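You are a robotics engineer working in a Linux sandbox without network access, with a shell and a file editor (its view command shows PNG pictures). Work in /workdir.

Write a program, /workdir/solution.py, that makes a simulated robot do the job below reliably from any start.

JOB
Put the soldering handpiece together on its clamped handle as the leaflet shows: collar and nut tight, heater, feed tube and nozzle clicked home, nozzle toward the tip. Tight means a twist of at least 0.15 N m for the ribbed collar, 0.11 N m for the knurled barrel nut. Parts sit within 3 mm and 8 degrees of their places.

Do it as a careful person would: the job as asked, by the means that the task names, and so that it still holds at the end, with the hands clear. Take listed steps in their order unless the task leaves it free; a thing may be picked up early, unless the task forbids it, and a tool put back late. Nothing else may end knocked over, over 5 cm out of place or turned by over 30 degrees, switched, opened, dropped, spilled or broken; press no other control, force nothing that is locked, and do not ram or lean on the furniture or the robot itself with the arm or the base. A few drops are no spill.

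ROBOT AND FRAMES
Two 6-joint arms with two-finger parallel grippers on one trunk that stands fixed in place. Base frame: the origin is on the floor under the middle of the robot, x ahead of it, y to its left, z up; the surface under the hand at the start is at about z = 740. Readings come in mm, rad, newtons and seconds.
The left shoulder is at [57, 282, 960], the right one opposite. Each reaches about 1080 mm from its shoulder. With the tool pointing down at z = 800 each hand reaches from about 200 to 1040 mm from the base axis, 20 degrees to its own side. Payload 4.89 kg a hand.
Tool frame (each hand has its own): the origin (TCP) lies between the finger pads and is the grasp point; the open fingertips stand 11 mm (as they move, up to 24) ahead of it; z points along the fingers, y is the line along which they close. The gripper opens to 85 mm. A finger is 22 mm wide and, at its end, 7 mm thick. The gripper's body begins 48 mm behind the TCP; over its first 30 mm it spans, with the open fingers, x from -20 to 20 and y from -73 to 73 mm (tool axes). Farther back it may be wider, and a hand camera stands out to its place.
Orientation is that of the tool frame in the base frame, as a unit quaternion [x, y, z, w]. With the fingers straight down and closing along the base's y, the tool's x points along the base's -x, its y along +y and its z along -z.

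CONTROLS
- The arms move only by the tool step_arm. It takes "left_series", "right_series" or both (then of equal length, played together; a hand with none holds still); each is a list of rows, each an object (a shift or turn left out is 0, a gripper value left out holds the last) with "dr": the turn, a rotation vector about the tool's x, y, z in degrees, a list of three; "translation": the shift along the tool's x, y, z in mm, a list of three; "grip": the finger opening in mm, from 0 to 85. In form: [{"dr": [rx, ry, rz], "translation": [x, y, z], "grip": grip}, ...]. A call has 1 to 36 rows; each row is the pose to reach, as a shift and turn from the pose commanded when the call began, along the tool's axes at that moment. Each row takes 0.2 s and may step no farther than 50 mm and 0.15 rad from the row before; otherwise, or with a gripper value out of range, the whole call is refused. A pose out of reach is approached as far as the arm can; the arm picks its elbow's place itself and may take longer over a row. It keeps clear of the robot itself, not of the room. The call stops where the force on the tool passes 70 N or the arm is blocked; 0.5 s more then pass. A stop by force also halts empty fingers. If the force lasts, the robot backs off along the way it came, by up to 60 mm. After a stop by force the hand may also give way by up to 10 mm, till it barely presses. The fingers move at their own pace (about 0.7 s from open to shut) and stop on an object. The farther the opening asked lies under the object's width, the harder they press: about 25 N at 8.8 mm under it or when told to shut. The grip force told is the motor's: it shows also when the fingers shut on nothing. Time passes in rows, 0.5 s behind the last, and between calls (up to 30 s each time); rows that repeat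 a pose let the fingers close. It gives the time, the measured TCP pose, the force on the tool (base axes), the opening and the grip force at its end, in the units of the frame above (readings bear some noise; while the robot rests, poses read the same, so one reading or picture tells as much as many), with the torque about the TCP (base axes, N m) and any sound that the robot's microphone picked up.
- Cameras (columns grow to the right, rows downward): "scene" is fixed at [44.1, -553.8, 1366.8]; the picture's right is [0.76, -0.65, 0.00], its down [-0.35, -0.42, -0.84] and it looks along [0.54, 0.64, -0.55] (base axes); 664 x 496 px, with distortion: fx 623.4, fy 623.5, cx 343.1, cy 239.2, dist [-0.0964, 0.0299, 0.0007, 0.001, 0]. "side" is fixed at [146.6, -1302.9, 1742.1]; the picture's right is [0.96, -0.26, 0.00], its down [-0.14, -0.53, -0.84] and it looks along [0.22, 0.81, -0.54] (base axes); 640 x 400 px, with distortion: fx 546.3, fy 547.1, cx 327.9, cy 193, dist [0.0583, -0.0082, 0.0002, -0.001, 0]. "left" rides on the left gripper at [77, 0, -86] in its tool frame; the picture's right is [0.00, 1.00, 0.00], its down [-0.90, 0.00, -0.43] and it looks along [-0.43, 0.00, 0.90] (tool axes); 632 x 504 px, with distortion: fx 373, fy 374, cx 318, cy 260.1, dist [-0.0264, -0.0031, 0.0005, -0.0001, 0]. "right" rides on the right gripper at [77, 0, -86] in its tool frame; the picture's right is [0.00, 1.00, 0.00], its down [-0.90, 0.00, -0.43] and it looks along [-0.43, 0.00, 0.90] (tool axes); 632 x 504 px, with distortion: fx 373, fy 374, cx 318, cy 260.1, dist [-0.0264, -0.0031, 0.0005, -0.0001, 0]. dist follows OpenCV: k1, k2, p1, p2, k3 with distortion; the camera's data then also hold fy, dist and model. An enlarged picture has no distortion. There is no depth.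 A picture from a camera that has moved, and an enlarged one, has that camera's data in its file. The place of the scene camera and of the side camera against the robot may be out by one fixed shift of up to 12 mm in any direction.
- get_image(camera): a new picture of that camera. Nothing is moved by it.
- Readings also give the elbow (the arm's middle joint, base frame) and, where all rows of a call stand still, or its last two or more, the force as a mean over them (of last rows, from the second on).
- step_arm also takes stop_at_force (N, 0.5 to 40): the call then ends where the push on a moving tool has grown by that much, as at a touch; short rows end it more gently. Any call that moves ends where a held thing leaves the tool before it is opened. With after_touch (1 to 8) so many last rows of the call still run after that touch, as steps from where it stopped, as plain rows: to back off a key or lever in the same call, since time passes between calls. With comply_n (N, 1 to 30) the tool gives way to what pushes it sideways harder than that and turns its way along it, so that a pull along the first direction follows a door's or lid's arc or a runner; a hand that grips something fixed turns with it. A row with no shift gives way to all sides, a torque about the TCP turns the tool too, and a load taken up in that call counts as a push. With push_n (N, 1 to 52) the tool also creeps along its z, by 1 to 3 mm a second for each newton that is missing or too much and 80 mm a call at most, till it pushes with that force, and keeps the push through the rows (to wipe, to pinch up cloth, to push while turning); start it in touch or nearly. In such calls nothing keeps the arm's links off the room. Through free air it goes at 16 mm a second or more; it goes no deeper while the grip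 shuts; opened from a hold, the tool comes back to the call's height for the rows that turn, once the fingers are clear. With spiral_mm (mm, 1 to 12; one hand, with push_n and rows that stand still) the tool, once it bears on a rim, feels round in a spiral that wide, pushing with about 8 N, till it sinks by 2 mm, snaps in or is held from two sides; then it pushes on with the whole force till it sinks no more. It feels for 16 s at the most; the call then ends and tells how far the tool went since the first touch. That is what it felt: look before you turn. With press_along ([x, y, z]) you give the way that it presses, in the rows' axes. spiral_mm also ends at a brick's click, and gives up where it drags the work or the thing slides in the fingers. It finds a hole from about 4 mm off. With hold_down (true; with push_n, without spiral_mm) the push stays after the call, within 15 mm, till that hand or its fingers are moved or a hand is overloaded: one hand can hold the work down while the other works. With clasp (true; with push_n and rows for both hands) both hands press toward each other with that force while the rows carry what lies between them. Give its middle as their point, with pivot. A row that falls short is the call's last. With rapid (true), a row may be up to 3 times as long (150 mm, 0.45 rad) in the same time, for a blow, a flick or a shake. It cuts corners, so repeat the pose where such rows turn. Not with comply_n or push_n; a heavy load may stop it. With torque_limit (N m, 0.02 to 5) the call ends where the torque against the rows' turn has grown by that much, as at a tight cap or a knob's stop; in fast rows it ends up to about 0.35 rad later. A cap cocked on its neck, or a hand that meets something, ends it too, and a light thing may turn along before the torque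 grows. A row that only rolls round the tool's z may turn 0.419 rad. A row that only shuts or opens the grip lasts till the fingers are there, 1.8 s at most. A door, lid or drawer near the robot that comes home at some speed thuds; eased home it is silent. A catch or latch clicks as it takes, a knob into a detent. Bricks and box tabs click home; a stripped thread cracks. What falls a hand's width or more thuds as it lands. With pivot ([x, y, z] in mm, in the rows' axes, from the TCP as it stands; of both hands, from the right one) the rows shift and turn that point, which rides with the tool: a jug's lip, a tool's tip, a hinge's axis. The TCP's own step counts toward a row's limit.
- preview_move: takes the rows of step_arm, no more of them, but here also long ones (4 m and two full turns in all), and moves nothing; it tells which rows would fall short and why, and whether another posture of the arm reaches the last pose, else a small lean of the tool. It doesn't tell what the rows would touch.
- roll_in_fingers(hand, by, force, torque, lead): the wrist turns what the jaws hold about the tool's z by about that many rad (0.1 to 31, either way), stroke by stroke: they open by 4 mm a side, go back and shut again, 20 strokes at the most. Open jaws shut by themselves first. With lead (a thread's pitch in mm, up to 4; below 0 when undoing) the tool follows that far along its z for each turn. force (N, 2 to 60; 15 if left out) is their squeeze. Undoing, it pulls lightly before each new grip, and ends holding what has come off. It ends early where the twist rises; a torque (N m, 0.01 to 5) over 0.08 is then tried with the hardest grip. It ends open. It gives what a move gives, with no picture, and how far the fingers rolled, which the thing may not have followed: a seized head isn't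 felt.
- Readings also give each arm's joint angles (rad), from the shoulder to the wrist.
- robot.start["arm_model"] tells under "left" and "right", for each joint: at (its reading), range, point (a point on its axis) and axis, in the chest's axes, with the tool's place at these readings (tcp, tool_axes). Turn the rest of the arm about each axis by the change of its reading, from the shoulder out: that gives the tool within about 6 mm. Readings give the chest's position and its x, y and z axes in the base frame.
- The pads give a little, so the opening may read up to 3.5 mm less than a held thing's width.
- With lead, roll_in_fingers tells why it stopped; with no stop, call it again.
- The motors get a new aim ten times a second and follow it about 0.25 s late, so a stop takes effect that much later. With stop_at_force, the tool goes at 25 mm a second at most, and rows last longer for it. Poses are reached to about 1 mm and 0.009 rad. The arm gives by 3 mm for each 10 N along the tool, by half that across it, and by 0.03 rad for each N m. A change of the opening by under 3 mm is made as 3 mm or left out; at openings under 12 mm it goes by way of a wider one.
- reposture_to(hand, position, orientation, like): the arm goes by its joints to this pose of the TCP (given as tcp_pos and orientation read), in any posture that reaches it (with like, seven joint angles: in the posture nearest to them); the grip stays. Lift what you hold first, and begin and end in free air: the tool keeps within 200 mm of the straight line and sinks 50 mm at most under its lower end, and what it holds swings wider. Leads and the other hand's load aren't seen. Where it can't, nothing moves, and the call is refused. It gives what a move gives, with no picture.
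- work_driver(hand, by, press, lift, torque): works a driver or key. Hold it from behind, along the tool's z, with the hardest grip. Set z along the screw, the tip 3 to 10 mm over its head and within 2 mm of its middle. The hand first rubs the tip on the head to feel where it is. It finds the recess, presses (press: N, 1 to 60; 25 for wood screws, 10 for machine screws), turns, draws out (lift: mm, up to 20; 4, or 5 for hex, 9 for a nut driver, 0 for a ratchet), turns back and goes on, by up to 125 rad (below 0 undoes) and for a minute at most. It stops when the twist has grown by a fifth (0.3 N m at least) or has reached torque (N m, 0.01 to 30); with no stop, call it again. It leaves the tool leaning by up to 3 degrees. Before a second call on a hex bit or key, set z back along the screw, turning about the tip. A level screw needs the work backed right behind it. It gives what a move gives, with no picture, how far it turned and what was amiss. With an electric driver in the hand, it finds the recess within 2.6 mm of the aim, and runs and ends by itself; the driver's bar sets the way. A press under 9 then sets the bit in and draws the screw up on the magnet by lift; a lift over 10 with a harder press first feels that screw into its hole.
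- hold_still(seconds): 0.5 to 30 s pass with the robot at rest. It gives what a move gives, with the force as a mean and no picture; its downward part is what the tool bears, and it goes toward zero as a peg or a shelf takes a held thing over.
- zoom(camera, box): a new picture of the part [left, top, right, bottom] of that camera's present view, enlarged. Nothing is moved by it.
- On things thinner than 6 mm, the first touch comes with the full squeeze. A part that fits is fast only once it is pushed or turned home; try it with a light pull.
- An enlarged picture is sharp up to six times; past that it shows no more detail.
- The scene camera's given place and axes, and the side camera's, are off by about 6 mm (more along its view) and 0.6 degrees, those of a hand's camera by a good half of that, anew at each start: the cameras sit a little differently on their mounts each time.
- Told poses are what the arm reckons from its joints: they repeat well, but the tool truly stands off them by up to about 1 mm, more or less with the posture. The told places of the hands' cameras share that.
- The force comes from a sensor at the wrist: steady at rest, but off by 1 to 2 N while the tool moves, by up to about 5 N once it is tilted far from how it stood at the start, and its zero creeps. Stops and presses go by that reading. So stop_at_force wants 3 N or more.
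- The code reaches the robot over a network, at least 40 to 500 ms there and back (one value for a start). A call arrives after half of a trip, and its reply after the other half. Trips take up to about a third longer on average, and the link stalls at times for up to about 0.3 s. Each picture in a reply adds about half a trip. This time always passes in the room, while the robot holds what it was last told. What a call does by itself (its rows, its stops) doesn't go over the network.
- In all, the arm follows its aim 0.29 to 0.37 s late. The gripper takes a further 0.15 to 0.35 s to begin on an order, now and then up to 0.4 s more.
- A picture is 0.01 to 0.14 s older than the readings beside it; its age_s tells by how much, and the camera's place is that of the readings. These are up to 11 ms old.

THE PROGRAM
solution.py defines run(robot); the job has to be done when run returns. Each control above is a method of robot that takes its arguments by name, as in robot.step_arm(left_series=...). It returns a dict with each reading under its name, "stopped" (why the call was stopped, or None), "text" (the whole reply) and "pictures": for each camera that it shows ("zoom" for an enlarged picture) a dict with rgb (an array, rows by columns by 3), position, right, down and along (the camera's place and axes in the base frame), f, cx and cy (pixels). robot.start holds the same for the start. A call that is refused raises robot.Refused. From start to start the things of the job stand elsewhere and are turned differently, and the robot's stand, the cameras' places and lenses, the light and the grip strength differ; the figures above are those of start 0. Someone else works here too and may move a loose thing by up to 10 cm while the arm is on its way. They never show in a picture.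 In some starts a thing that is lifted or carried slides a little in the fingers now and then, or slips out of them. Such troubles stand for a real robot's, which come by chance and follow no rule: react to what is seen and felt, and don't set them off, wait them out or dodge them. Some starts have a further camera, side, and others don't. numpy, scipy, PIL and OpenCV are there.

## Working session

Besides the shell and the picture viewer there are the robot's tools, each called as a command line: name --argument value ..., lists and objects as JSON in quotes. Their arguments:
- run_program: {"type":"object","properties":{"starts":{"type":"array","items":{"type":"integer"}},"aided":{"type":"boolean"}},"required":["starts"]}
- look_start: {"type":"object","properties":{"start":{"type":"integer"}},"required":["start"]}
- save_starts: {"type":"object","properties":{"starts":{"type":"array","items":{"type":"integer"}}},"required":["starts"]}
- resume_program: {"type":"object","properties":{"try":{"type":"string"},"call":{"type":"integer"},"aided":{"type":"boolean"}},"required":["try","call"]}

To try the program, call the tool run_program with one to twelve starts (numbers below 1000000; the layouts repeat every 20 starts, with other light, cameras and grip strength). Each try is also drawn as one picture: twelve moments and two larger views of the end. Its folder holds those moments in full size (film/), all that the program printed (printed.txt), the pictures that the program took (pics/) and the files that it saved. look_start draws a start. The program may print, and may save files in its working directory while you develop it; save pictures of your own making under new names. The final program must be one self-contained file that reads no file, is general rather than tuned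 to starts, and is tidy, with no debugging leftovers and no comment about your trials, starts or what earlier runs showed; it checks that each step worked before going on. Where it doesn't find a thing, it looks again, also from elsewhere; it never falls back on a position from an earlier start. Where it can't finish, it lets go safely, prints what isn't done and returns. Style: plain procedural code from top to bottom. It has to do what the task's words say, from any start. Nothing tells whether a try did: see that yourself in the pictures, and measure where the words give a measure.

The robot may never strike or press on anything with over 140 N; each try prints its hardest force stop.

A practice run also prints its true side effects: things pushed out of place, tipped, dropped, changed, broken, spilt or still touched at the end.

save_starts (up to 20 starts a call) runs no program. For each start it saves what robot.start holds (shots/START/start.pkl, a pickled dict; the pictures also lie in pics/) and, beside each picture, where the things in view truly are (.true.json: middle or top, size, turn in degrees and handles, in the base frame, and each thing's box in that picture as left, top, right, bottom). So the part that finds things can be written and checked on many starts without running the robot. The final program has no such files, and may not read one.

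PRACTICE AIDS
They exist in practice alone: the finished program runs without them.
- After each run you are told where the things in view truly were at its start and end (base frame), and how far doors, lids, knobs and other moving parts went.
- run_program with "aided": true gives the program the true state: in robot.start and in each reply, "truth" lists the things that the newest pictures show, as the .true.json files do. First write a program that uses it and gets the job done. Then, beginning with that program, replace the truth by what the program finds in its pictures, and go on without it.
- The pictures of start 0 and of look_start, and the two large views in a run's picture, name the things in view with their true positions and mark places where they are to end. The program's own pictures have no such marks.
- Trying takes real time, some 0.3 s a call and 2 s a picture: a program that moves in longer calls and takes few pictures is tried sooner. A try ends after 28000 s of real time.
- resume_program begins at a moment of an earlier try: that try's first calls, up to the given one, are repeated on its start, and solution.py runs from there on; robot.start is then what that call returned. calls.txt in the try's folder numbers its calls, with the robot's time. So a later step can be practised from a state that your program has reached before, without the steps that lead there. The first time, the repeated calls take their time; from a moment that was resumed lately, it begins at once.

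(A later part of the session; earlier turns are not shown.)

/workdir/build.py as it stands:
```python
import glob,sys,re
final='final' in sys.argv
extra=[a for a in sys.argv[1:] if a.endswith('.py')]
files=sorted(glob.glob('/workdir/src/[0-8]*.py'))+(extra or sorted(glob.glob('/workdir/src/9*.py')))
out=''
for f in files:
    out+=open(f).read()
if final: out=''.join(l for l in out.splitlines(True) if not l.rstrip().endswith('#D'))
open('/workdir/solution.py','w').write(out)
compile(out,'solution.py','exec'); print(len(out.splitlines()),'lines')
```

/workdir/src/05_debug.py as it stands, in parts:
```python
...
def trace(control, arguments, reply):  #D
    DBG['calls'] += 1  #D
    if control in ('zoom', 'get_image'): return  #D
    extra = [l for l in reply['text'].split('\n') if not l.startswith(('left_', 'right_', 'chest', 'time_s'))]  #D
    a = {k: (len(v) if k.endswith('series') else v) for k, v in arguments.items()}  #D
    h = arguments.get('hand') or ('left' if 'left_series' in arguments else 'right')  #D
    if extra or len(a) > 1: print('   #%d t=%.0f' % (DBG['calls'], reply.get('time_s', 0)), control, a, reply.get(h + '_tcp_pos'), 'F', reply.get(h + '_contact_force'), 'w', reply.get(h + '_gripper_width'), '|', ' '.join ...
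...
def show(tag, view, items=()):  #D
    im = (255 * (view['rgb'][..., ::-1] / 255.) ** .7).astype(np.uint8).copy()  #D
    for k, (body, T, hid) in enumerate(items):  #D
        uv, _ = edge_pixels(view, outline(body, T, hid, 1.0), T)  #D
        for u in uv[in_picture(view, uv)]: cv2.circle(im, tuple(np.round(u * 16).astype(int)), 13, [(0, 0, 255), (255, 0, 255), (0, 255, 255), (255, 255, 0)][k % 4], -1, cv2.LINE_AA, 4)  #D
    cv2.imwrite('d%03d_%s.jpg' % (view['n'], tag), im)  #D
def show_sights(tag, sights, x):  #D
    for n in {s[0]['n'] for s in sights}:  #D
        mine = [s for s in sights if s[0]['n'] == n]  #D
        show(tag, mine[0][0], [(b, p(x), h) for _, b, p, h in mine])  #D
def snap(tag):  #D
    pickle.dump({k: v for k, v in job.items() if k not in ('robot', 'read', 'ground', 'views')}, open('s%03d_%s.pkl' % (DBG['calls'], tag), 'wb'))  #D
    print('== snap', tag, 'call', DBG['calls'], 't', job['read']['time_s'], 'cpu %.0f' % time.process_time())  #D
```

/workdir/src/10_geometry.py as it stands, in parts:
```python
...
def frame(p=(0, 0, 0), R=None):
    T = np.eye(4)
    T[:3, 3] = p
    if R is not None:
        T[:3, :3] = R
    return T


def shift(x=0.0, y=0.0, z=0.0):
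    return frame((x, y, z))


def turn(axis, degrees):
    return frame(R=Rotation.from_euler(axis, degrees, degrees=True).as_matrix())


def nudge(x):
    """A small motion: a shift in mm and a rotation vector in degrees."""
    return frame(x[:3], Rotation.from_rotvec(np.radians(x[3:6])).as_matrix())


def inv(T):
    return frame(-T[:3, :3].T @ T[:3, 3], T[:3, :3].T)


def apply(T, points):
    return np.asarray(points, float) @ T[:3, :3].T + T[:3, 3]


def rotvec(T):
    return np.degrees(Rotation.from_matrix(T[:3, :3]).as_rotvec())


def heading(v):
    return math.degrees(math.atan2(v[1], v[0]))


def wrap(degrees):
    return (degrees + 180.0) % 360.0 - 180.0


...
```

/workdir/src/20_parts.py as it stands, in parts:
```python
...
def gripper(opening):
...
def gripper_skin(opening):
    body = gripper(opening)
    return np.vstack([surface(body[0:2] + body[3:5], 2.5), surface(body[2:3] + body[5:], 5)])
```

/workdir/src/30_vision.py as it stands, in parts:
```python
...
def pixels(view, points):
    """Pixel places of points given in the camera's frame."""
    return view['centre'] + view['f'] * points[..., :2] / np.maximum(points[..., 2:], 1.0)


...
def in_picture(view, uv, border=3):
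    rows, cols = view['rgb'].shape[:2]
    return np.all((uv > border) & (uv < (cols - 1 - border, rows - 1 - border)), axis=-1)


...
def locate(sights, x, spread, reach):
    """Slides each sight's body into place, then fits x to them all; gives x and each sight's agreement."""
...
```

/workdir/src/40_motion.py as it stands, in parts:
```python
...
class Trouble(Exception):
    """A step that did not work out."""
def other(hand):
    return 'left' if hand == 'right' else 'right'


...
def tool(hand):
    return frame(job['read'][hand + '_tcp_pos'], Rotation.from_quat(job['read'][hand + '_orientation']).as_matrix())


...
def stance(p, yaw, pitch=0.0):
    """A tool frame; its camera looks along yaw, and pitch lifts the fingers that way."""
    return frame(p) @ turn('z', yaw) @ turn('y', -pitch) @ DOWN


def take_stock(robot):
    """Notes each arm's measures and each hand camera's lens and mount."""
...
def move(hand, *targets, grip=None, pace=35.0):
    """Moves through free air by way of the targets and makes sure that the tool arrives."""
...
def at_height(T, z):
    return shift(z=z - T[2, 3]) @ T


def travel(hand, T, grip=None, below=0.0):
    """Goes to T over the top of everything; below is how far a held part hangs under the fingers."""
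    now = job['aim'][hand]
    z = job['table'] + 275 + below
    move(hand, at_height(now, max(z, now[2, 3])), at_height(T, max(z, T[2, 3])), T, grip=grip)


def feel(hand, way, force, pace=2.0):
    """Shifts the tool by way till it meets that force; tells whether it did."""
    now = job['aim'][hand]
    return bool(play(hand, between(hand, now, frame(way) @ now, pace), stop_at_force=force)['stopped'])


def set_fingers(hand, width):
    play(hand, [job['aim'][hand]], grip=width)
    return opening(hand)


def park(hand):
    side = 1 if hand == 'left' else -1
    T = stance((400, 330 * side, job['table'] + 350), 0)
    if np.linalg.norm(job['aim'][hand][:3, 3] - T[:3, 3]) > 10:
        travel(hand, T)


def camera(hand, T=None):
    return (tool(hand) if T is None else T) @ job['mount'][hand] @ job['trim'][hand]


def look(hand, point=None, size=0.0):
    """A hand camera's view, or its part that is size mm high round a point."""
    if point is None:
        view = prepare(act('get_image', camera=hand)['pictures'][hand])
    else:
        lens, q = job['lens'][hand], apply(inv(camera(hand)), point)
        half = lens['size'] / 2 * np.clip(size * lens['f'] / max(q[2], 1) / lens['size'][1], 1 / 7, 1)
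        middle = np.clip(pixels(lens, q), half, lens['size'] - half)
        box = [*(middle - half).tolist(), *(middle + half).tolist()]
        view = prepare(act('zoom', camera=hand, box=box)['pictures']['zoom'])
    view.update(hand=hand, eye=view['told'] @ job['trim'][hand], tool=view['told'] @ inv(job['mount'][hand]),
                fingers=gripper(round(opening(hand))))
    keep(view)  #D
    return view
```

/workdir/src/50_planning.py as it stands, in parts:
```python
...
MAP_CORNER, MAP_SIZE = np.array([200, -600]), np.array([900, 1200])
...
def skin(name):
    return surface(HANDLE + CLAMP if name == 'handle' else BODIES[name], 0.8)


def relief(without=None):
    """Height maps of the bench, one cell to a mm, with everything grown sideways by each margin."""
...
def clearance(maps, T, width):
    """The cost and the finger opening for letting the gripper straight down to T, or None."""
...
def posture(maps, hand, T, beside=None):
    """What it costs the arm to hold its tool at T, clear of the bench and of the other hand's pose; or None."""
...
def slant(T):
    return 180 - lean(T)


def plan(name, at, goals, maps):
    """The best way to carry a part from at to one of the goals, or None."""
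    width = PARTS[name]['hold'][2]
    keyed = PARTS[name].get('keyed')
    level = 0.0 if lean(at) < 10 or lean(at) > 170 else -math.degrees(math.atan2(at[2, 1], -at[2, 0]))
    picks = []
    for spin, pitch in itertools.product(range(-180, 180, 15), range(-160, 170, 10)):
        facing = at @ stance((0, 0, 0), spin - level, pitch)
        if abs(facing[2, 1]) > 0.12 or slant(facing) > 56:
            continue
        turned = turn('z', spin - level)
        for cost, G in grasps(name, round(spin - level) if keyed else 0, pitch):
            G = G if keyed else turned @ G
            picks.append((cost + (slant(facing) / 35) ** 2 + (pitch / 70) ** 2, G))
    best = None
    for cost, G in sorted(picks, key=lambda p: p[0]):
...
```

```bash
cd /workdir && python - <<'E'
s=open('src/50_planning.py').read()
s=s.replace("else -math.degrees(math.atan2(at[2, 1], -at[2, 0]))","else heading(at[2])").replace("spin - level","spin + level")
open('src/50_planning.py','w').write(s)
E
cat > src/60_finding.py <<'E'


# ---------------------------------------------------------------- finding things

def facing(hand, point):
    return heading(point - job['arm'][hand]['base'])


def viewpoint(hand, point, azimuth, elevation, distance, off_centre=0.0):
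    """The tool's pose from which its camera sees a point from that way and distance."""
    T = stance((0, 0, 0), azimuth, 64.6 - elevation - off_centre)
    sight = apply(turn('z', azimuth) @ turn('y', elevation), (distance, 0, 0))
    return frame(point - sight - camera(hand, T)[:3, 3]) @ T


def in_view(view, without=()):
    """The fingers and the known things, as what may hide something in a view."""
    into = inv(view['eye'])
    return [(view['fingers'], into @ view['tool'])] + [
        (BODIES[name], into @ T) for name, T in job['things'].items()
        if name not in without and in_picture(view, pixels(view, apply(into @ T, skin(name)[::200])), -30).any()]


def calibrate(hand):
    """Looks at the handle from several sides to learn where it stands and how the camera truly sits."""
    H, body = job['things']['handle'], HANDLE + CLAMP
    neck, ahead = apply(H, (0, 0, NECK_TOP - 10)), facing(hand, H[:3, 3])
    poses = [stance(neck + (0, 0, 50), ahead + yaw, pitch) for yaw, pitch in ((-85, 0), (0, -25), (85, 0), (0, 0))]
    travel(hand, poses[0], grip=85)
    marks = []
    for T in poses + [viewpoint(hand, neck, ahead, 25, 190)]:
        move(hand, T)
        for spot, size, points in (((0, 0, 120), 65, [(0, 0, 125)]), ((0, 0, 15), 150, [(0, -45, 10), (0, 45, 10)])):
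            if size < 100 or abs(slant(T) - 25) < 3:
                view = look(hand, apply(H, spot), size)
                at = inv(view['eye']) @ H @ frame(spot)
                sight = (view, body, lambda x: at @ nudge(x) @ inv(frame(spot)), in_view(view, ['handle']))
                x, (score,) = locate([sight], np.zeros(6), (3, 3, 3, 0.3, 0.3, 2), 14)
                show_sights('cal', [sight], x); print('cal', score, x)  #D
                marks += [(view['told'], p, apply(sight[2](x), p)) for p in points if score > 0.3]
    if len(marks) < 4:
        raise Trouble('the handle is not seen clearly')

    def placed(x):
        return H @ nudge([*x[6:9], 0, 0, x[9]])

    def misses(x):
        seen = [(apply(inv(told @ nudge(x[:6])) @ placed(x), p), q) for told, p, q in marks]
        return np.concatenate([x / (2, 2, 2, 0.3, 0.3, 0.3, 10, 10, 3, 3)]
                              + [[*(p[:2] - q[:2] * p[2] / q[2]) / 0.3, (p[2] - q[2]) / 3] for p, q in seen])

    x = least_squares(misses, np.zeros(10), loss='soft_l1', f_scale=2).x
    print('calibrated', hand, x, placed(x)[:3, 3], heading(placed(x)[:3, 0]), misses(x)[10:])  #D
    job['trim'][hand] = nudge(x[:6])
    return placed(x)
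E
cat > src/70_handling.py <<'E'


# ---------------------------------------------------------------- taking and fitting parts

def resting(T, x):
    """A frame moved over the table and turned about the vertical."""
    return frame(T[:3, 3] + (x[0], x[1], 0)) @ turn('z', x[2]) @ frame(R=T[:3, :3])


def middle(name):
    return np.array([0, 0, skin(name)[:, 2].max() / 2])


def confirm(name, hand, reach):
    """Looks again at a loose part; gives how far it was from where it was thought, or None if it is gone."""
    at = job['things'][name]
    view = look(hand, apply(at, middle(name)), max(55, 2.4 * middle(name)[2]))
    sight = (view, BODIES[name], lambda x: inv(view['eye']) @ resting(at, x), in_view(view, [name]))
    symmetric = not PARTS[name].get('keyed') and abs(at[2, 2]) > 0.98
    x, (score,) = locate([sight], np.zeros(3), (6, 6, 0.01 if symmetric else 5), reach)
    show_sights('pick', [sight], x); print('confirm', name, score, x)  #D
    if score < 0.35:
        return None
    job['things'][name] = resting(at, x)
    return math.hypot(x[0], x[1])


def take(name, way):
    """Picks a part up; gives its frame in the tool's."""
    hand, width = way['hand'], PARTS[name]['hold'][2]
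    park(other(hand))
    at = job['things'][name]
    rise = apply(at, skin(name))[:, 2].max() + 12 - apply(at @ way['grasp'], gripper_skin(13))[:, 2].min()
    travel(hand, shift(z=rise) @ at @ way['grasp'], grip=way['open_to_take'])
    if confirm(name, hand, 10) is None:
        raise Trouble(f'the {name} is not where it was')
    at = job['things'][name]
    move(hand, shift(z=rise) @ at @ way['grasp'])
    if feel(hand, (0, 0, -rise), 6, pace=5):
        raise Trouble(f'the fingers met something beside the {name}')
    held = inv(tool(hand)) @ at
    if not width - 4 < set_fingers(hand, 0) < width + 2:
        raise Trouble(f'the fingers missed the {name}')
    job['held'] = (name, hand)
    del job['things'][name]
    move(hand, shift(z=20) @ job['aim'][hand], pace=8)
    return shift(y=-apply(held, (0, 0, np.mean(PARTS[name]['hold'][:2])))[1]) @ held


def watch(hand, point, worker, maps):
    """Brings the other hand's camera to where it sees a point from the side of the working tool."""
    ahead, theirs = facing(hand, point), heading(point - camera(other(hand), worker)[:3, 3])
    choices = []
    for azimuth in ahead + np.arange(-50, 51, 10):
        T = viewpoint(hand, point, azimuth, 18, 270)
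        cost = posture(maps, hand, T, worker)
        if cost is not None and clearance(maps, T, 71):
            apart = abs(wrap(2 * (azimuth - theirs))) / 2
            choices.append((cost + ((apart - 55) / 15) ** 2 + ((azimuth - ahead) / 40) ** 2, T))
    if not choices:
        raise Trouble('there is no room to look from the side')
    T = min(choices, key=lambda c: c[0])[1]
    back = frame(-90 * T[:3, 2]) @ T
    move(hand, at_height(back, job['aim'][hand][2, 3]), back, T, grip=85)


def gauge(name, hand, held, reach):
    """Measures the held part and the one that takes it in both cameras; gives their frames."""
    onto, mouth = PARTS[name]['onto']
    guide = job['things'][onto] @ frame(mouth)
    spot = guide[:3, 3] + (0, 0, 4)
    own, side = look(hand, spot, 55), look(other(hand), spot, 60)
    part = own['tool'] @ held
    sights = []
    for view, share in ((own, 0), (side, 1)):
        into = inv(view['eye'])
        fingers = [(own['fingers'], into @ own['tool'])]
        sights += [(view, BODIES[name], lambda x, into=into, share=share: into @ frame(share * x[12:]) @ part @ nudge(x[:6]),
                    fingers + in_view(view)),
                   (view, BODIES[onto], lambda x, into=into, share=share:
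                    into @ frame(share * x[12:]) @ guide @ nudge(x[6:12]) @ inv(frame(mouth)),
                    fingers + [(BODIES[name], into @ part)] + in_view(view, [onto]))]
    spin = [3 if PARTS.get(n, {}).get('keyed') else 0.01 for n in (name, onto)]
    x, scores = locate(sights, np.zeros(15), (2, 2, 2, 2, 2, spin[0], 1.5, 1.5, 1, 0.5, 0.5, spin[1], 1.5, 1.5, 1.5), reach)
    show_sights('gauge', sights, x); print('gauge', name, np.array(scores), x)  #D
    return part @ nudge(x[:6]), guide @ nudge(x[6:12]), own['tool'], scores


def align(name, hand, held, goal):
    """Brings the held part in line just over the mouth that takes it; gives its frame in the tool's."""
    for k in range(6):
        part, mouth, seen_tool, scores = gauge(name, hand, held, 6 if k == 0 else 2.5)
        held = inv(seen_tool) @ part
        wanted = frame(mouth[:3, 3] + (0, 0, 4), goal[:3, :3])
        if not PARTS[name].get('keyed'):
            wanted = wanted @ turn('z', rotvec(inv(wanted) @ part)[2])
        off, askew = (part - wanted)[:3, 3], rotvec(inv(wanted) @ part)
        print('align', name, 'off', off, 'askew', askew)  #D
        if math.hypot(*off[:2]) < 0.3 + 0.05 * k and np.abs(askew[:2]).max() < 0.7 and abs(askew[2]) < 1.5:
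            break
        aim = wanted @ inv(part) @ job['aim'][hand]
        move(hand, shift(2, 2, 3) @ aim, aim)
    return held, part
E
cat > tmp/x1.py <<'E'


def run(robot):
    take_stock(robot)
    truth = {t['name']: t for t in robot.start['truth']} if isinstance(robot.start['truth'], list) else None
    print(robot.start['truth'] if truth is None else list(truth))
    job['table'] = 740.0
    job['ground'] = np.full(MAP_SIZE, 740, np.float32)
    c = truth['ceramic heater']['centre']
    job['things'] = {'handle': shift(c[0] - 50 + 2, c[1] - 210 - 2, 741)}
    Hs = []
    for hand in HANDS:
        park(other(hand))
        Hs.append(calibrate(hand))
        job['things']['handle'] = Hs[-1]
    H = job['things']['handle'] = frame((Hs[0][:3, 3] + Hs[1][:3, 3]) / 2, Hs[1][:3, :3])
    job['table'] = H[2, 3]
    # palm depth
    travel('right', stance(apply(H, (0, 0, NECK_TOP - 30)), 0))
    feel('right', (0, 0, -42), 4, 1.5)
    print('palm', tool('right')[2, 3] - H[2, 3] - NECK_TOP)
    move('right', stance(apply(H, (0, 0, 200)), 0))
    travel('right', stance(apply(H, (-120, -30, 40)), 0), grip=0)
    feel('right', (0, 0, -22), 4, 0.7)
    print('tip', tool('right')[2, 3] - H[2, 3])
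    travel('right', stance(apply(H, (0, 0, 240)), 0), grip=23)
    for az in (-70, -10):
        travel('left', viewpoint('left', apply(H, (0, 0, 300)), az, 10, 330), grip=85)
        v = look('left', apply(H, (0, 0, 300)), 250)
        show('grip', v, [(gripper(23), inv(v['eye']) @ tool('right'), ())])
    park('left')
    job['things']['heater'] = shift(c[0], c[1], H[2, 3] + 8)
    snap('calibrated')
    name = 'heater'
    maps = relief(name)
    seat = H @ PARTS[name]['seat']
    way = plan(name, job['things'][name], [seat @ turn('z', a) for a in range(0, 360, 15)], maps)
    print(way, time.process_time())
    hand = way['hand']
    held = take(name, way)
    hover = at_height(way['goal'], H[2, 3] + NECK_TOP + 5) @ inv(held)
    travel(hand, hover, below=25)
    watch(other(hand), apply(H, (0, 0, NECK_TOP + 4)), hover, maps)
    held, part = align(name, hand, held, way['goal'])
    snap('aligned')
    feel(hand, (0, 0, -22), 4, 1)
    print('depth', (tool(hand) @ held)[2, 3] - seat[2, 3])
    look(other(hand), apply(H, (0, 0, 135)), 60)
    feel(hand, (0, 0, -12), 25, 0.5)
    print('depth', (tool(hand) @ held)[2, 3] - seat[2, 3])
    look(other(hand), apply(H, (0, 0, 135)), 60)
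    set_fingers(hand, 15)
    move(hand, shift(z=80) @ job['aim'][hand])
    v = look(other(hand), apply(H, (0, 0, 160)), 110)
    show('end', v, [(BODIES[name], inv(v['eye']) @ seat, in_view(v))])
E
python build.py tmp/x1.py
```

```text
937 lines
```

run_program --starts '[13]' --aided true

```text
start 13: the program crashed; ended at 24 s after 13 calls; force stops 0; side effects: none; picture: runs/010_start13/film.png
truly, at the start (base frame, mm): feed bracket middle [689.0, 36.0, 744.0], turned 124.0 degrees; brass spacer middle [411.0, -28.0, 747.0], turned 52.0 degrees; soldering tip middle [550.0, 240.0, 776.0], turned 90.0 degrees; steel barrel middle [513.0, -67.0, 765.0], turned -5.0 degrees; ceramic heater middle [610.0, 240.0, 787.0], turned -90.0 degrees; ribbed collar middle [684.0, -20.0, 753.0], turned 78.0 degrees; knurled barrel nut middle [550.0, -155.0, 747.0], turned 63.0 degrees; feed tube middle [625.0, -100.0, 780.0], turned -90.0 degrees; bent nozzle middle [616.0, -160.0, 772.0], turned 0.0 degrees; orange-banded potentiometer middle [529.0, -313.0, 761.0], turned -90.0 degrees; leaflet middle [832.0, 88.0, 873.0], turned -90.0 degrees; blue-banded potentiometer middle [529.0, -359.0, 761.0], turned -90.0 degrees; orange-sleeved lead middle [637.0, -313.0, 760.0]; blue-sleeved lead middle [637.0, -359.0, 760.0]; purple-banded potentiometer middle [529.0, -405.0, 761.0], turned -90.0 degrees; tub of rivets middle [871.0, 409.0, 769.0], turned -77.0 degrees
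truly, at the end (base frame, mm): feed bracket middle [689.0, 36.0, 744.0], turned 124.0 degrees; brass spacer middle [411.0, -28.0, 747.0], turned 52.0 degrees; soldering tip middle [550.0, 240.0, 776.0], turned 90.0 degrees; steel barrel middle [513.0, -67.0, 765.0], turned -5.0 degrees; ceramic heater middle [610.0, 240.0, 787.0], turned -90.0 degrees; ribbed collar middle [684.0, -20.0, 753.0], turned 78.0 degrees; knurled barrel nut middle [550.0, -155.0, 747.0], turned 63.0 degrees; feed tube middle [625.0, -100.0, 780.0], turned -90.0 degrees; bent nozzle middle [616.0, -160.0, 772.0], turned 0.0 degrees; leaflet middle [832.0, 88.0, 873.0], turned -90.0 degrees; orange-banded potentiometer middle [529.0, -313.0, 761.0], turned -90.0 degrees; blue-banded potentiometer middle [529.0, -359.0, 761.0], turned -90.0 degrees; purple-banded potentiometer middle [529.0, -405.0, 761.0], turned -90.0 degrees; red-banded potentiometer middle [529.0, -451.0, 761.0], turned -90.0 degrees; green-banded potentiometer middle [529.0, -497.0, 761.0], turned -90.0 degrees; orange-sleeved lead middle [637.0, -313.0, 760.0]
['feed bracket', 'brass spacer', 'soldering tip', 'steel barrel', 'ceramic heater', 'ribbed collar', 'knurled barrel nut', 'feed tube', 'bent nozzle', 'orange-banded potentiometer', 'leaflet', 'blue-banded potentiometer', 'orange-sleeved lead', 'blue-sleeved lead', 'purple-banded potentiometer', 'tub of rivets']
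   #1 t=2 step_arm {'right_series': 7} [399.9, -329.5, 1090.5] F [-0.3, 0.6, -0.8] w 85.3 | right joints allow a turn about the tool's z of: [3.142, -2.793]
   #2 t=8 step_arm {'left_series': 23} [562.4, 27.9, 911.0] F [0.5, 0.0, -0.4] w 85.3 | left joints allow a turn about the tool's z of: [1.222, -4.712]
   #3 t=9 step_arm {'left_series': 1} [562.2, 28.0, 911.0] F [-0.1, 0.7, 0.0] w 85.3 | left joints allow a turn about the tool's z of: [1.222, -4.712]
cal 0.0 [0. 0. 0. 0. 0. 0.]
   #5 t=13 step_arm {'left_series': 14} [562.0, 27.6, 911.4] F [-0.9, 1.0, -0.1] w 85.3 | left joints allow a turn about the tool's z of: [2.793, -3.142]
cal 0.0 [0. 0. 0. 0. 0. 0.]
cal 0.0 [0. 0. 0. 0. 0. 0.]
   #8 t=17 step_arm {'left_series': 14} [562.2, 28.0, 911.1] F [-0.2, 0.3, -0.4] w 85.3 | left joints allow a turn about the tool's z of: [4.189, -1.745]
cal 0.0 [0. 0. 0. 0. 0. 0.]
   #10 t=21 step_arm {'left_series': 14} [562.0, 27.7, 910.9] F [0.2, -0.1, -0.6] w 85.3 | left joints allow a turn about the tool's z of: [2.793, -3.142]
cal 0.0 [0. 0. 0. 0. 0. 0.]
   #12 t=24 step_arm {'left_series': 7} [516.0, 64.0, 923.5] F [2.4, -0.2, 0.5] w 85.3 | left joints allow a turn about the tool's z of: [2.793, -3.316]
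cal 0.0 [0. 0. 0. 0. 0. 0.]
Traceback (most recent call last):
  File "solution.py", line 896, in run
    Hs.append(calibrate(hand))
              ~~~~~~~~~^^^^^^
  File "solution.py", line 766, in calibrate
    raise Trouble('the handle is not seen clearly')
<run_path>.Trouble: the handle is not seen clearly
```

```bash
cd /workdir && sed -i "s/fingers=gripper(round(opening(hand))))/fingers=gripper(round(opening(hand)))[:7])/" src/40_motion.py && python - <<'E'
s=open('src/05_debug.py').read()
s=s.replace("if not l.startswith(('left_', 'right_', 'chest', 'time_s'))]","if not l.startswith(('left_', 'right_', 'chest', 'time_s')) and 'joints allow' not in l]")
open('src/05_debug.py','w').write(s)
E
python build.py tmp/x1.py
```

```text
937 lines
```

run_program --starts '[13]' --aided true

```text
start 13: the program ran to its end; ended at 124 s after 61 calls; force stops 0; side effects: none; picture: runs/011_start13/film.png
truly, at the start (base frame, mm): feed bracket middle [689.0, 36.0, 744.0], turned 124.0 degrees; brass spacer middle [411.0, -28.0, 747.0], turned 52.0 degrees; soldering tip middle [550.0, 240.0, 776.0], turned 90.0 degrees; steel barrel middle [513.0, -67.0, 765.0], turned -5.0 degrees; ceramic heater middle [610.0, 240.0, 787.0], turned -90.0 degrees; ribbed collar middle [684.0, -20.0, 753.0], turned 78.0 degrees; knurled barrel nut middle [550.0, -155.0, 747.0], turned 63.0 degrees; feed tube middle [625.0, -100.0, 780.0], turned -90.0 degrees; bent nozzle middle [616.0, -160.0, 772.0], turned 0.0 degrees; orange-banded potentiometer middle [529.0, -313.0, 761.0], turned -90.0 degrees; leaflet middle [832.0, 88.0, 873.0], turned -90.0 degrees; blue-banded potentiometer middle [529.0, -359.0, 761.0], turned -90.0 degrees; orange-sleeved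 lead middle [637.0, -313.0, 760.0]; blue-sleeved lead middle [637.0, -359.0, 760.0]; purple-banded potentiometer middle [529.0, -405.0, 761.0], turned -90.0 degrees; tub of rivets middle [871.0, 409.0, 769.0], turned -77.0 degrees
truly, at the end (base frame, mm): feed bracket middle [689.0, 36.0, 744.0], turned 124.0 degrees; brass spacer middle [411.0, -28.0, 747.0], turned 52.0 degrees; soldering tip middle [550.0, 240.0, 776.0], turned 90.0 degrees; steel barrel middle [513.0, -67.0, 765.0], turned -5.0 degrees; ceramic heater middle [560.0, 30.0, 895.0], turned -46.0 degrees; ribbed collar middle [684.0, -20.0, 753.0], turned 78.0 degrees; knurled barrel nut middle [550.0, -155.0, 747.0], turned 63.0 degrees; feed tube middle [625.0, -100.0, 780.0], turned -90.0 degrees; bent nozzle middle [616.0, -160.0, 772.0], turned 0.0 degrees; leaflet middle [832.0, 88.0, 873.0], turned -90.0 degrees; orange-banded potentiometer middle [529.0, -313.0, 761.0], turned -90.0 degrees; blue-banded potentiometer middle [529.0, -359.0, 761.0], turned -90.0 degrees; orange-sleeved lead middle [637.0, -313.0, 760.0]
.2   1.14 -1.51  0.18 -0.23] [560.81  29.26 740.35] -0.5066543162449002 [ 0.76  1.52 -0.08 -0.65 -0.64  0.07 -0.33 -0.1  -0.   -0.36 -0.14  0.02 -0.96  1.47  0.06 -0.   -0.68 -0.13  1.75 -0.84 -0.13]
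   #28 t=56 step_arm {'right_series': 28, 'stop_at_force': 4} [559.9, 30.4, 821.9] F [-0.6, -0.3, 0.0] w 85.3 | stopped in row 15 (right hand): the force on the tool changed by as much as was asked; the commanded pose now lies on the row's line, as far along as the tool got
palm -48.35999830935407
   #31 t=67 step_arm {'right_series': 32, 'stop_at_force': 4} [439.3, 1.1, 763.9] F [0.0, 0.3, 0.1] w 0.0 | stopped in row 28 (right hand): the force on the tool changed by as much as was asked; the commanded pose now lies on the row's line, as far along as the tool got
tip 23.64000169064593
== snap calibrated call 37 t 81.0 cpu 7
{'cost': np.float64(0.2934845978031441), 'hand': 'left', 'grasp': array([[-0.26,  0.97,  0.  , -0.  ],
       [ 0.97,  0.26, -0.  ,  0.  ],
       [-0.  ,  0.  , -1.  , 54.35],
       [ 0.  ,  0.  ,  0.  ,  1.  ]]), 'goal': array([[  0.71,  -0.7 ,   0.  , 560.24],
       [  0.7 ,   0.71,   0.  ,  30.02],
       [  0.  ,   0.  ,   1.  , 858.26],
       [  0.  ,   0.  ,   0.  ,   1.  ]]), 'open_to_take': 19, 'open_to_leave': 19} 7.993888905
confirm heater 0.7852029993525889 [-0.24  0.84  0.  ]
   #42 t=95 step_arm {'left_series': 13, 'stop_at_force': 6} [609.8, 240.1, 803.5] F [0.1, -0.5, -0.1] w 19.1 | 
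gauge heater [0.81 0.69 0.75 0.66] [ 0.96 -1.84 -0.63 -0.04  0.39  0.    0.24  0.35 -1.1   0.09  0.1  -0.    1.47 -1.5   1.43]
align heater off [ 0.48 -0.49  1.58] askew [-0.14  0.29 -0.  ]
gauge heater [0.78 0.7  0.76 0.64] [-0.    0.02 -0.18  0.04  0.28  0.    0.09  0.11 -1.05  0.08  0.09  0.    1.76 -1.23  1.35]
align heater off [ 0.38 -0.21  0.18] askew [ 0.27  0.01 -0.  ]
gauge heater [0.78 0.7  0.75 0.66] [ 0.   -0.06  0.04  0.   -0.06 -0.    0.26  0.13 -1.1   0.1   0.1   0.    1.59 -1.27  1.39]
align heater off [ 0.19 -0.11  0.16] askew [-0.32  0.16 -0.  ]
== snap aligned call 54 t 109.5 cpu 10
   #55 t=115 step_arm {'left_series': 22, 'stop_at_force': 4} [558.9, 29.7, 912.4] F [-0.2, -0.4, 0.9] w 4.8 | stopped in row 20 (left hand): the force on the tool changed by as much as was asked; the commanded pose now lies on the row's line, as far along as the tool got
depth -1.8605977350071043
   #57 t=120 step_arm {'left_series': 24, 'stop_at_force': 25} [559.6, 29.5, 909.9] F [-2.8, 2.6, 21.7] w 4.8 | heard: snap
depth -4.3536193037612065
```

```bash
cd /workdir && cat runs/011_start13/printed.txt | head -30; cat > dm.py <<'E'
import sys,cv2,glob,numpy as np,argparse
a=argparse.ArgumentParser(); a.add_argument('dir'); a.add_argument('pats',nargs='*',default=['*']); a.add_argument('-c',type=int,default=4); a.add_argument('-s',type=float,default=.7); a.add_argument('-o',default='tmp/m.png'); a.add_argument('-k',type=int,default=0);a.add_argument('-m',type=int,default=24)
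a=a.parse_args()
d=glob.glob(f'runs/{a.dir}*')[0] if not a.dir.startswith('runs') else a.dir
fs=sorted({f for p in a.pats for f in glob.glob(f'{d}/d{p}.jpg')+glob.glob(f'{d}/pics/{p}_*.png')*(p[0].isdigit() and '*' not in p)},key=lambda f:f.split('/')[-1].lstrip('d'))[a.k:a.k+a.m]
ims=[]
for f in fs:
    im=cv2.imread(f)[::-1,::-1]
    if f.endswith('png'): im=(255*(im/255.)**.7).astype(np.uint8)
    im=cv2.resize(im,(int(632*a.s),int(504*a.s)),interpolation=cv2.INTER_AREA)
    cv2.putText(im,f.split('/')[-1][:-4],(5,18),0,0.55,(0,0,0),4);cv2.putText(im,f.split('/')[-1][:-4],(5,18),0,0.55,(0,255,255),1); ims.append(im)
while len(ims)%a.c: ims.append(ims[0]*0)
cv2.imwrite(a.o,np.vstack([np.hstack(ims[i:i+a.c]) for i in range(0,len(ims),a.c)])); print(len(fs))
E
python dm.py 011 '*grip' '*pick' '05*gauge' '*end' '00[3-9]*cal' 056 058 -c 4
```

```text
['feed bracket', 'brass spacer', 'soldering tip', 'steel barrel', 'ceramic heater', 'ribbed collar', 'knurled barrel nut', 'feed tube', 'bent nozzle', 'orange-banded potentiometer', 'leaflet', 'blue-banded potentiometer', 'orange-sleeved lead', 'blue-sleeved lead', 'purple-banded potentiometer', 'tub of rivets']
cal 0.7188866081419256 [-1.42  1.38 -0.49  0.24  0.11 -0.08]
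cal 0.725181433594809 [-0.83  3.62  1.33  0.2   0.1  -0.14]
cal 0.7479612979089407 [-0.87  3.83  0.75  0.18  0.07 -0.19]
cal 0.286095565952644 [-3.57  5.44  1.02  0.23 -0.17  0.05]
cal 0.49586350243503324 [-0.88  4.12 -0.42  0.29 -0.08 -0.06]
cal 0.6737005313864303 [-1.25  3.43 -0.32  0.32  0.26  0.05]
calibrated left [-1.4  -0.72  1.23 -0.04 -0.06  0.08 -2.33  2.78 -0.83 -0.27] [559.67  30.78 740.17] -0.2734366208366603 [ 0.03 -0.13 -0.4  -0.01 -0.82  0.31  0.    0.01  0.09 -0.29  0.22  0.15 -1.14  0.76 -0.33  1.41 -0.11 -0.48]
cal 0.6343693873022467 [ 1.95  1.46 -0.16  0.16 -0.3   0.35]
cal 0.6922398278177082 [-1.65  0.29  1.04  0.01  0.19  0.38]
cal 0.7259997925363741 [-1.71  1.01  0.86  0.5   0.01 -0.02]
cal 0.3892876997196513 [-0.42 -4.71  0.21  0.43  0.29 -0.61]
cal 0.5752448585405967 [-1.38  0.17 -0.02  0.34 -0.    0.01]
cal 0.6748869315575915 [-0.85  0.18 -0.27  0.13 -0.14 -2.76]
calibrated right [-1.94  1.75  0.49  0.28 -0.35  0.2   1.14 -1.51  0.18 -0.23] [560.81  29.26 740.35] -0.5066543162449002 [ 0.76  1.52 -0.08 -0.65 -0.64  0.07 -0.33 -0.1  -0.   -0.36 -0.14  0.02 -0.96  1.47  0.06 -0.   -0.68 -0.13  1.75 -0.84 -0.13]
   #28 t=56 step_arm {'right_series': 28, 'stop_at_force': 4} [559.9, 30.4, 821.9] F [-0.6, -0.3, 0.0] w 85.3 | stopped in row 15 (right hand): the force on the tool changed by as much as was asked; the commanded pose now lies on the row's line, as far along as the tool got
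palm -48.35999830935407
   #31 t=67 step_arm {'right_series': 32, 'stop_at_force': 4} [439.3, 1.1, 763.9] F [0.0, 0.3, 0.1] w 0.0 | stopped in row 28 (right hand): the force on the tool changed by as much as was asked; the commanded pose now lies on the row's line, as far along as the tool got
tip 23.64000169064593
== snap calibrated call 37 t 81.0 cpu 7
{'cost': np.float64(0.2934845978031441), 'hand': 'left', 'grasp': array([[-0.26,  0.97,  0.  , -0.  ],
       [ 0.97,  0.26, -0.  ,  0.  ],
       [-0.  ,  0.  , -1.  , 54.35],
       [ 0.  ,  0.  ,  0.  ,  1.  ]]), 'goal': array([[  0.71,  -0.7 ,   0.  , 560.24],
       [  0.7 ,   0.71,   0.  ,  30.02],
       [  0.  ,   0.  ,   1.  , 858.26],
       [  0.  ,   0.  ,   0.  ,   1.  ]]), 'open_to_take': 19, 'open_to_leave': 19} 7.993888905
confirm heater 0.7852029993525889 [-0.24  0.84  0.  ]
   #42 t=95 step_arm {'left_series': 13, 'stop_at_force': 6} [609.8, 240.1, 803.5] F [0.1, -0.5, -0.1] w 19.1 | 
gauge heater [0.81 0.69 0.75 0.66] [ 0.96 -1.84 -0.63 -0.04  0.39  0.    0.24  0.35 -1.1   0.09  0.1  -0.    1.47 -1.5   1.43]
12
```

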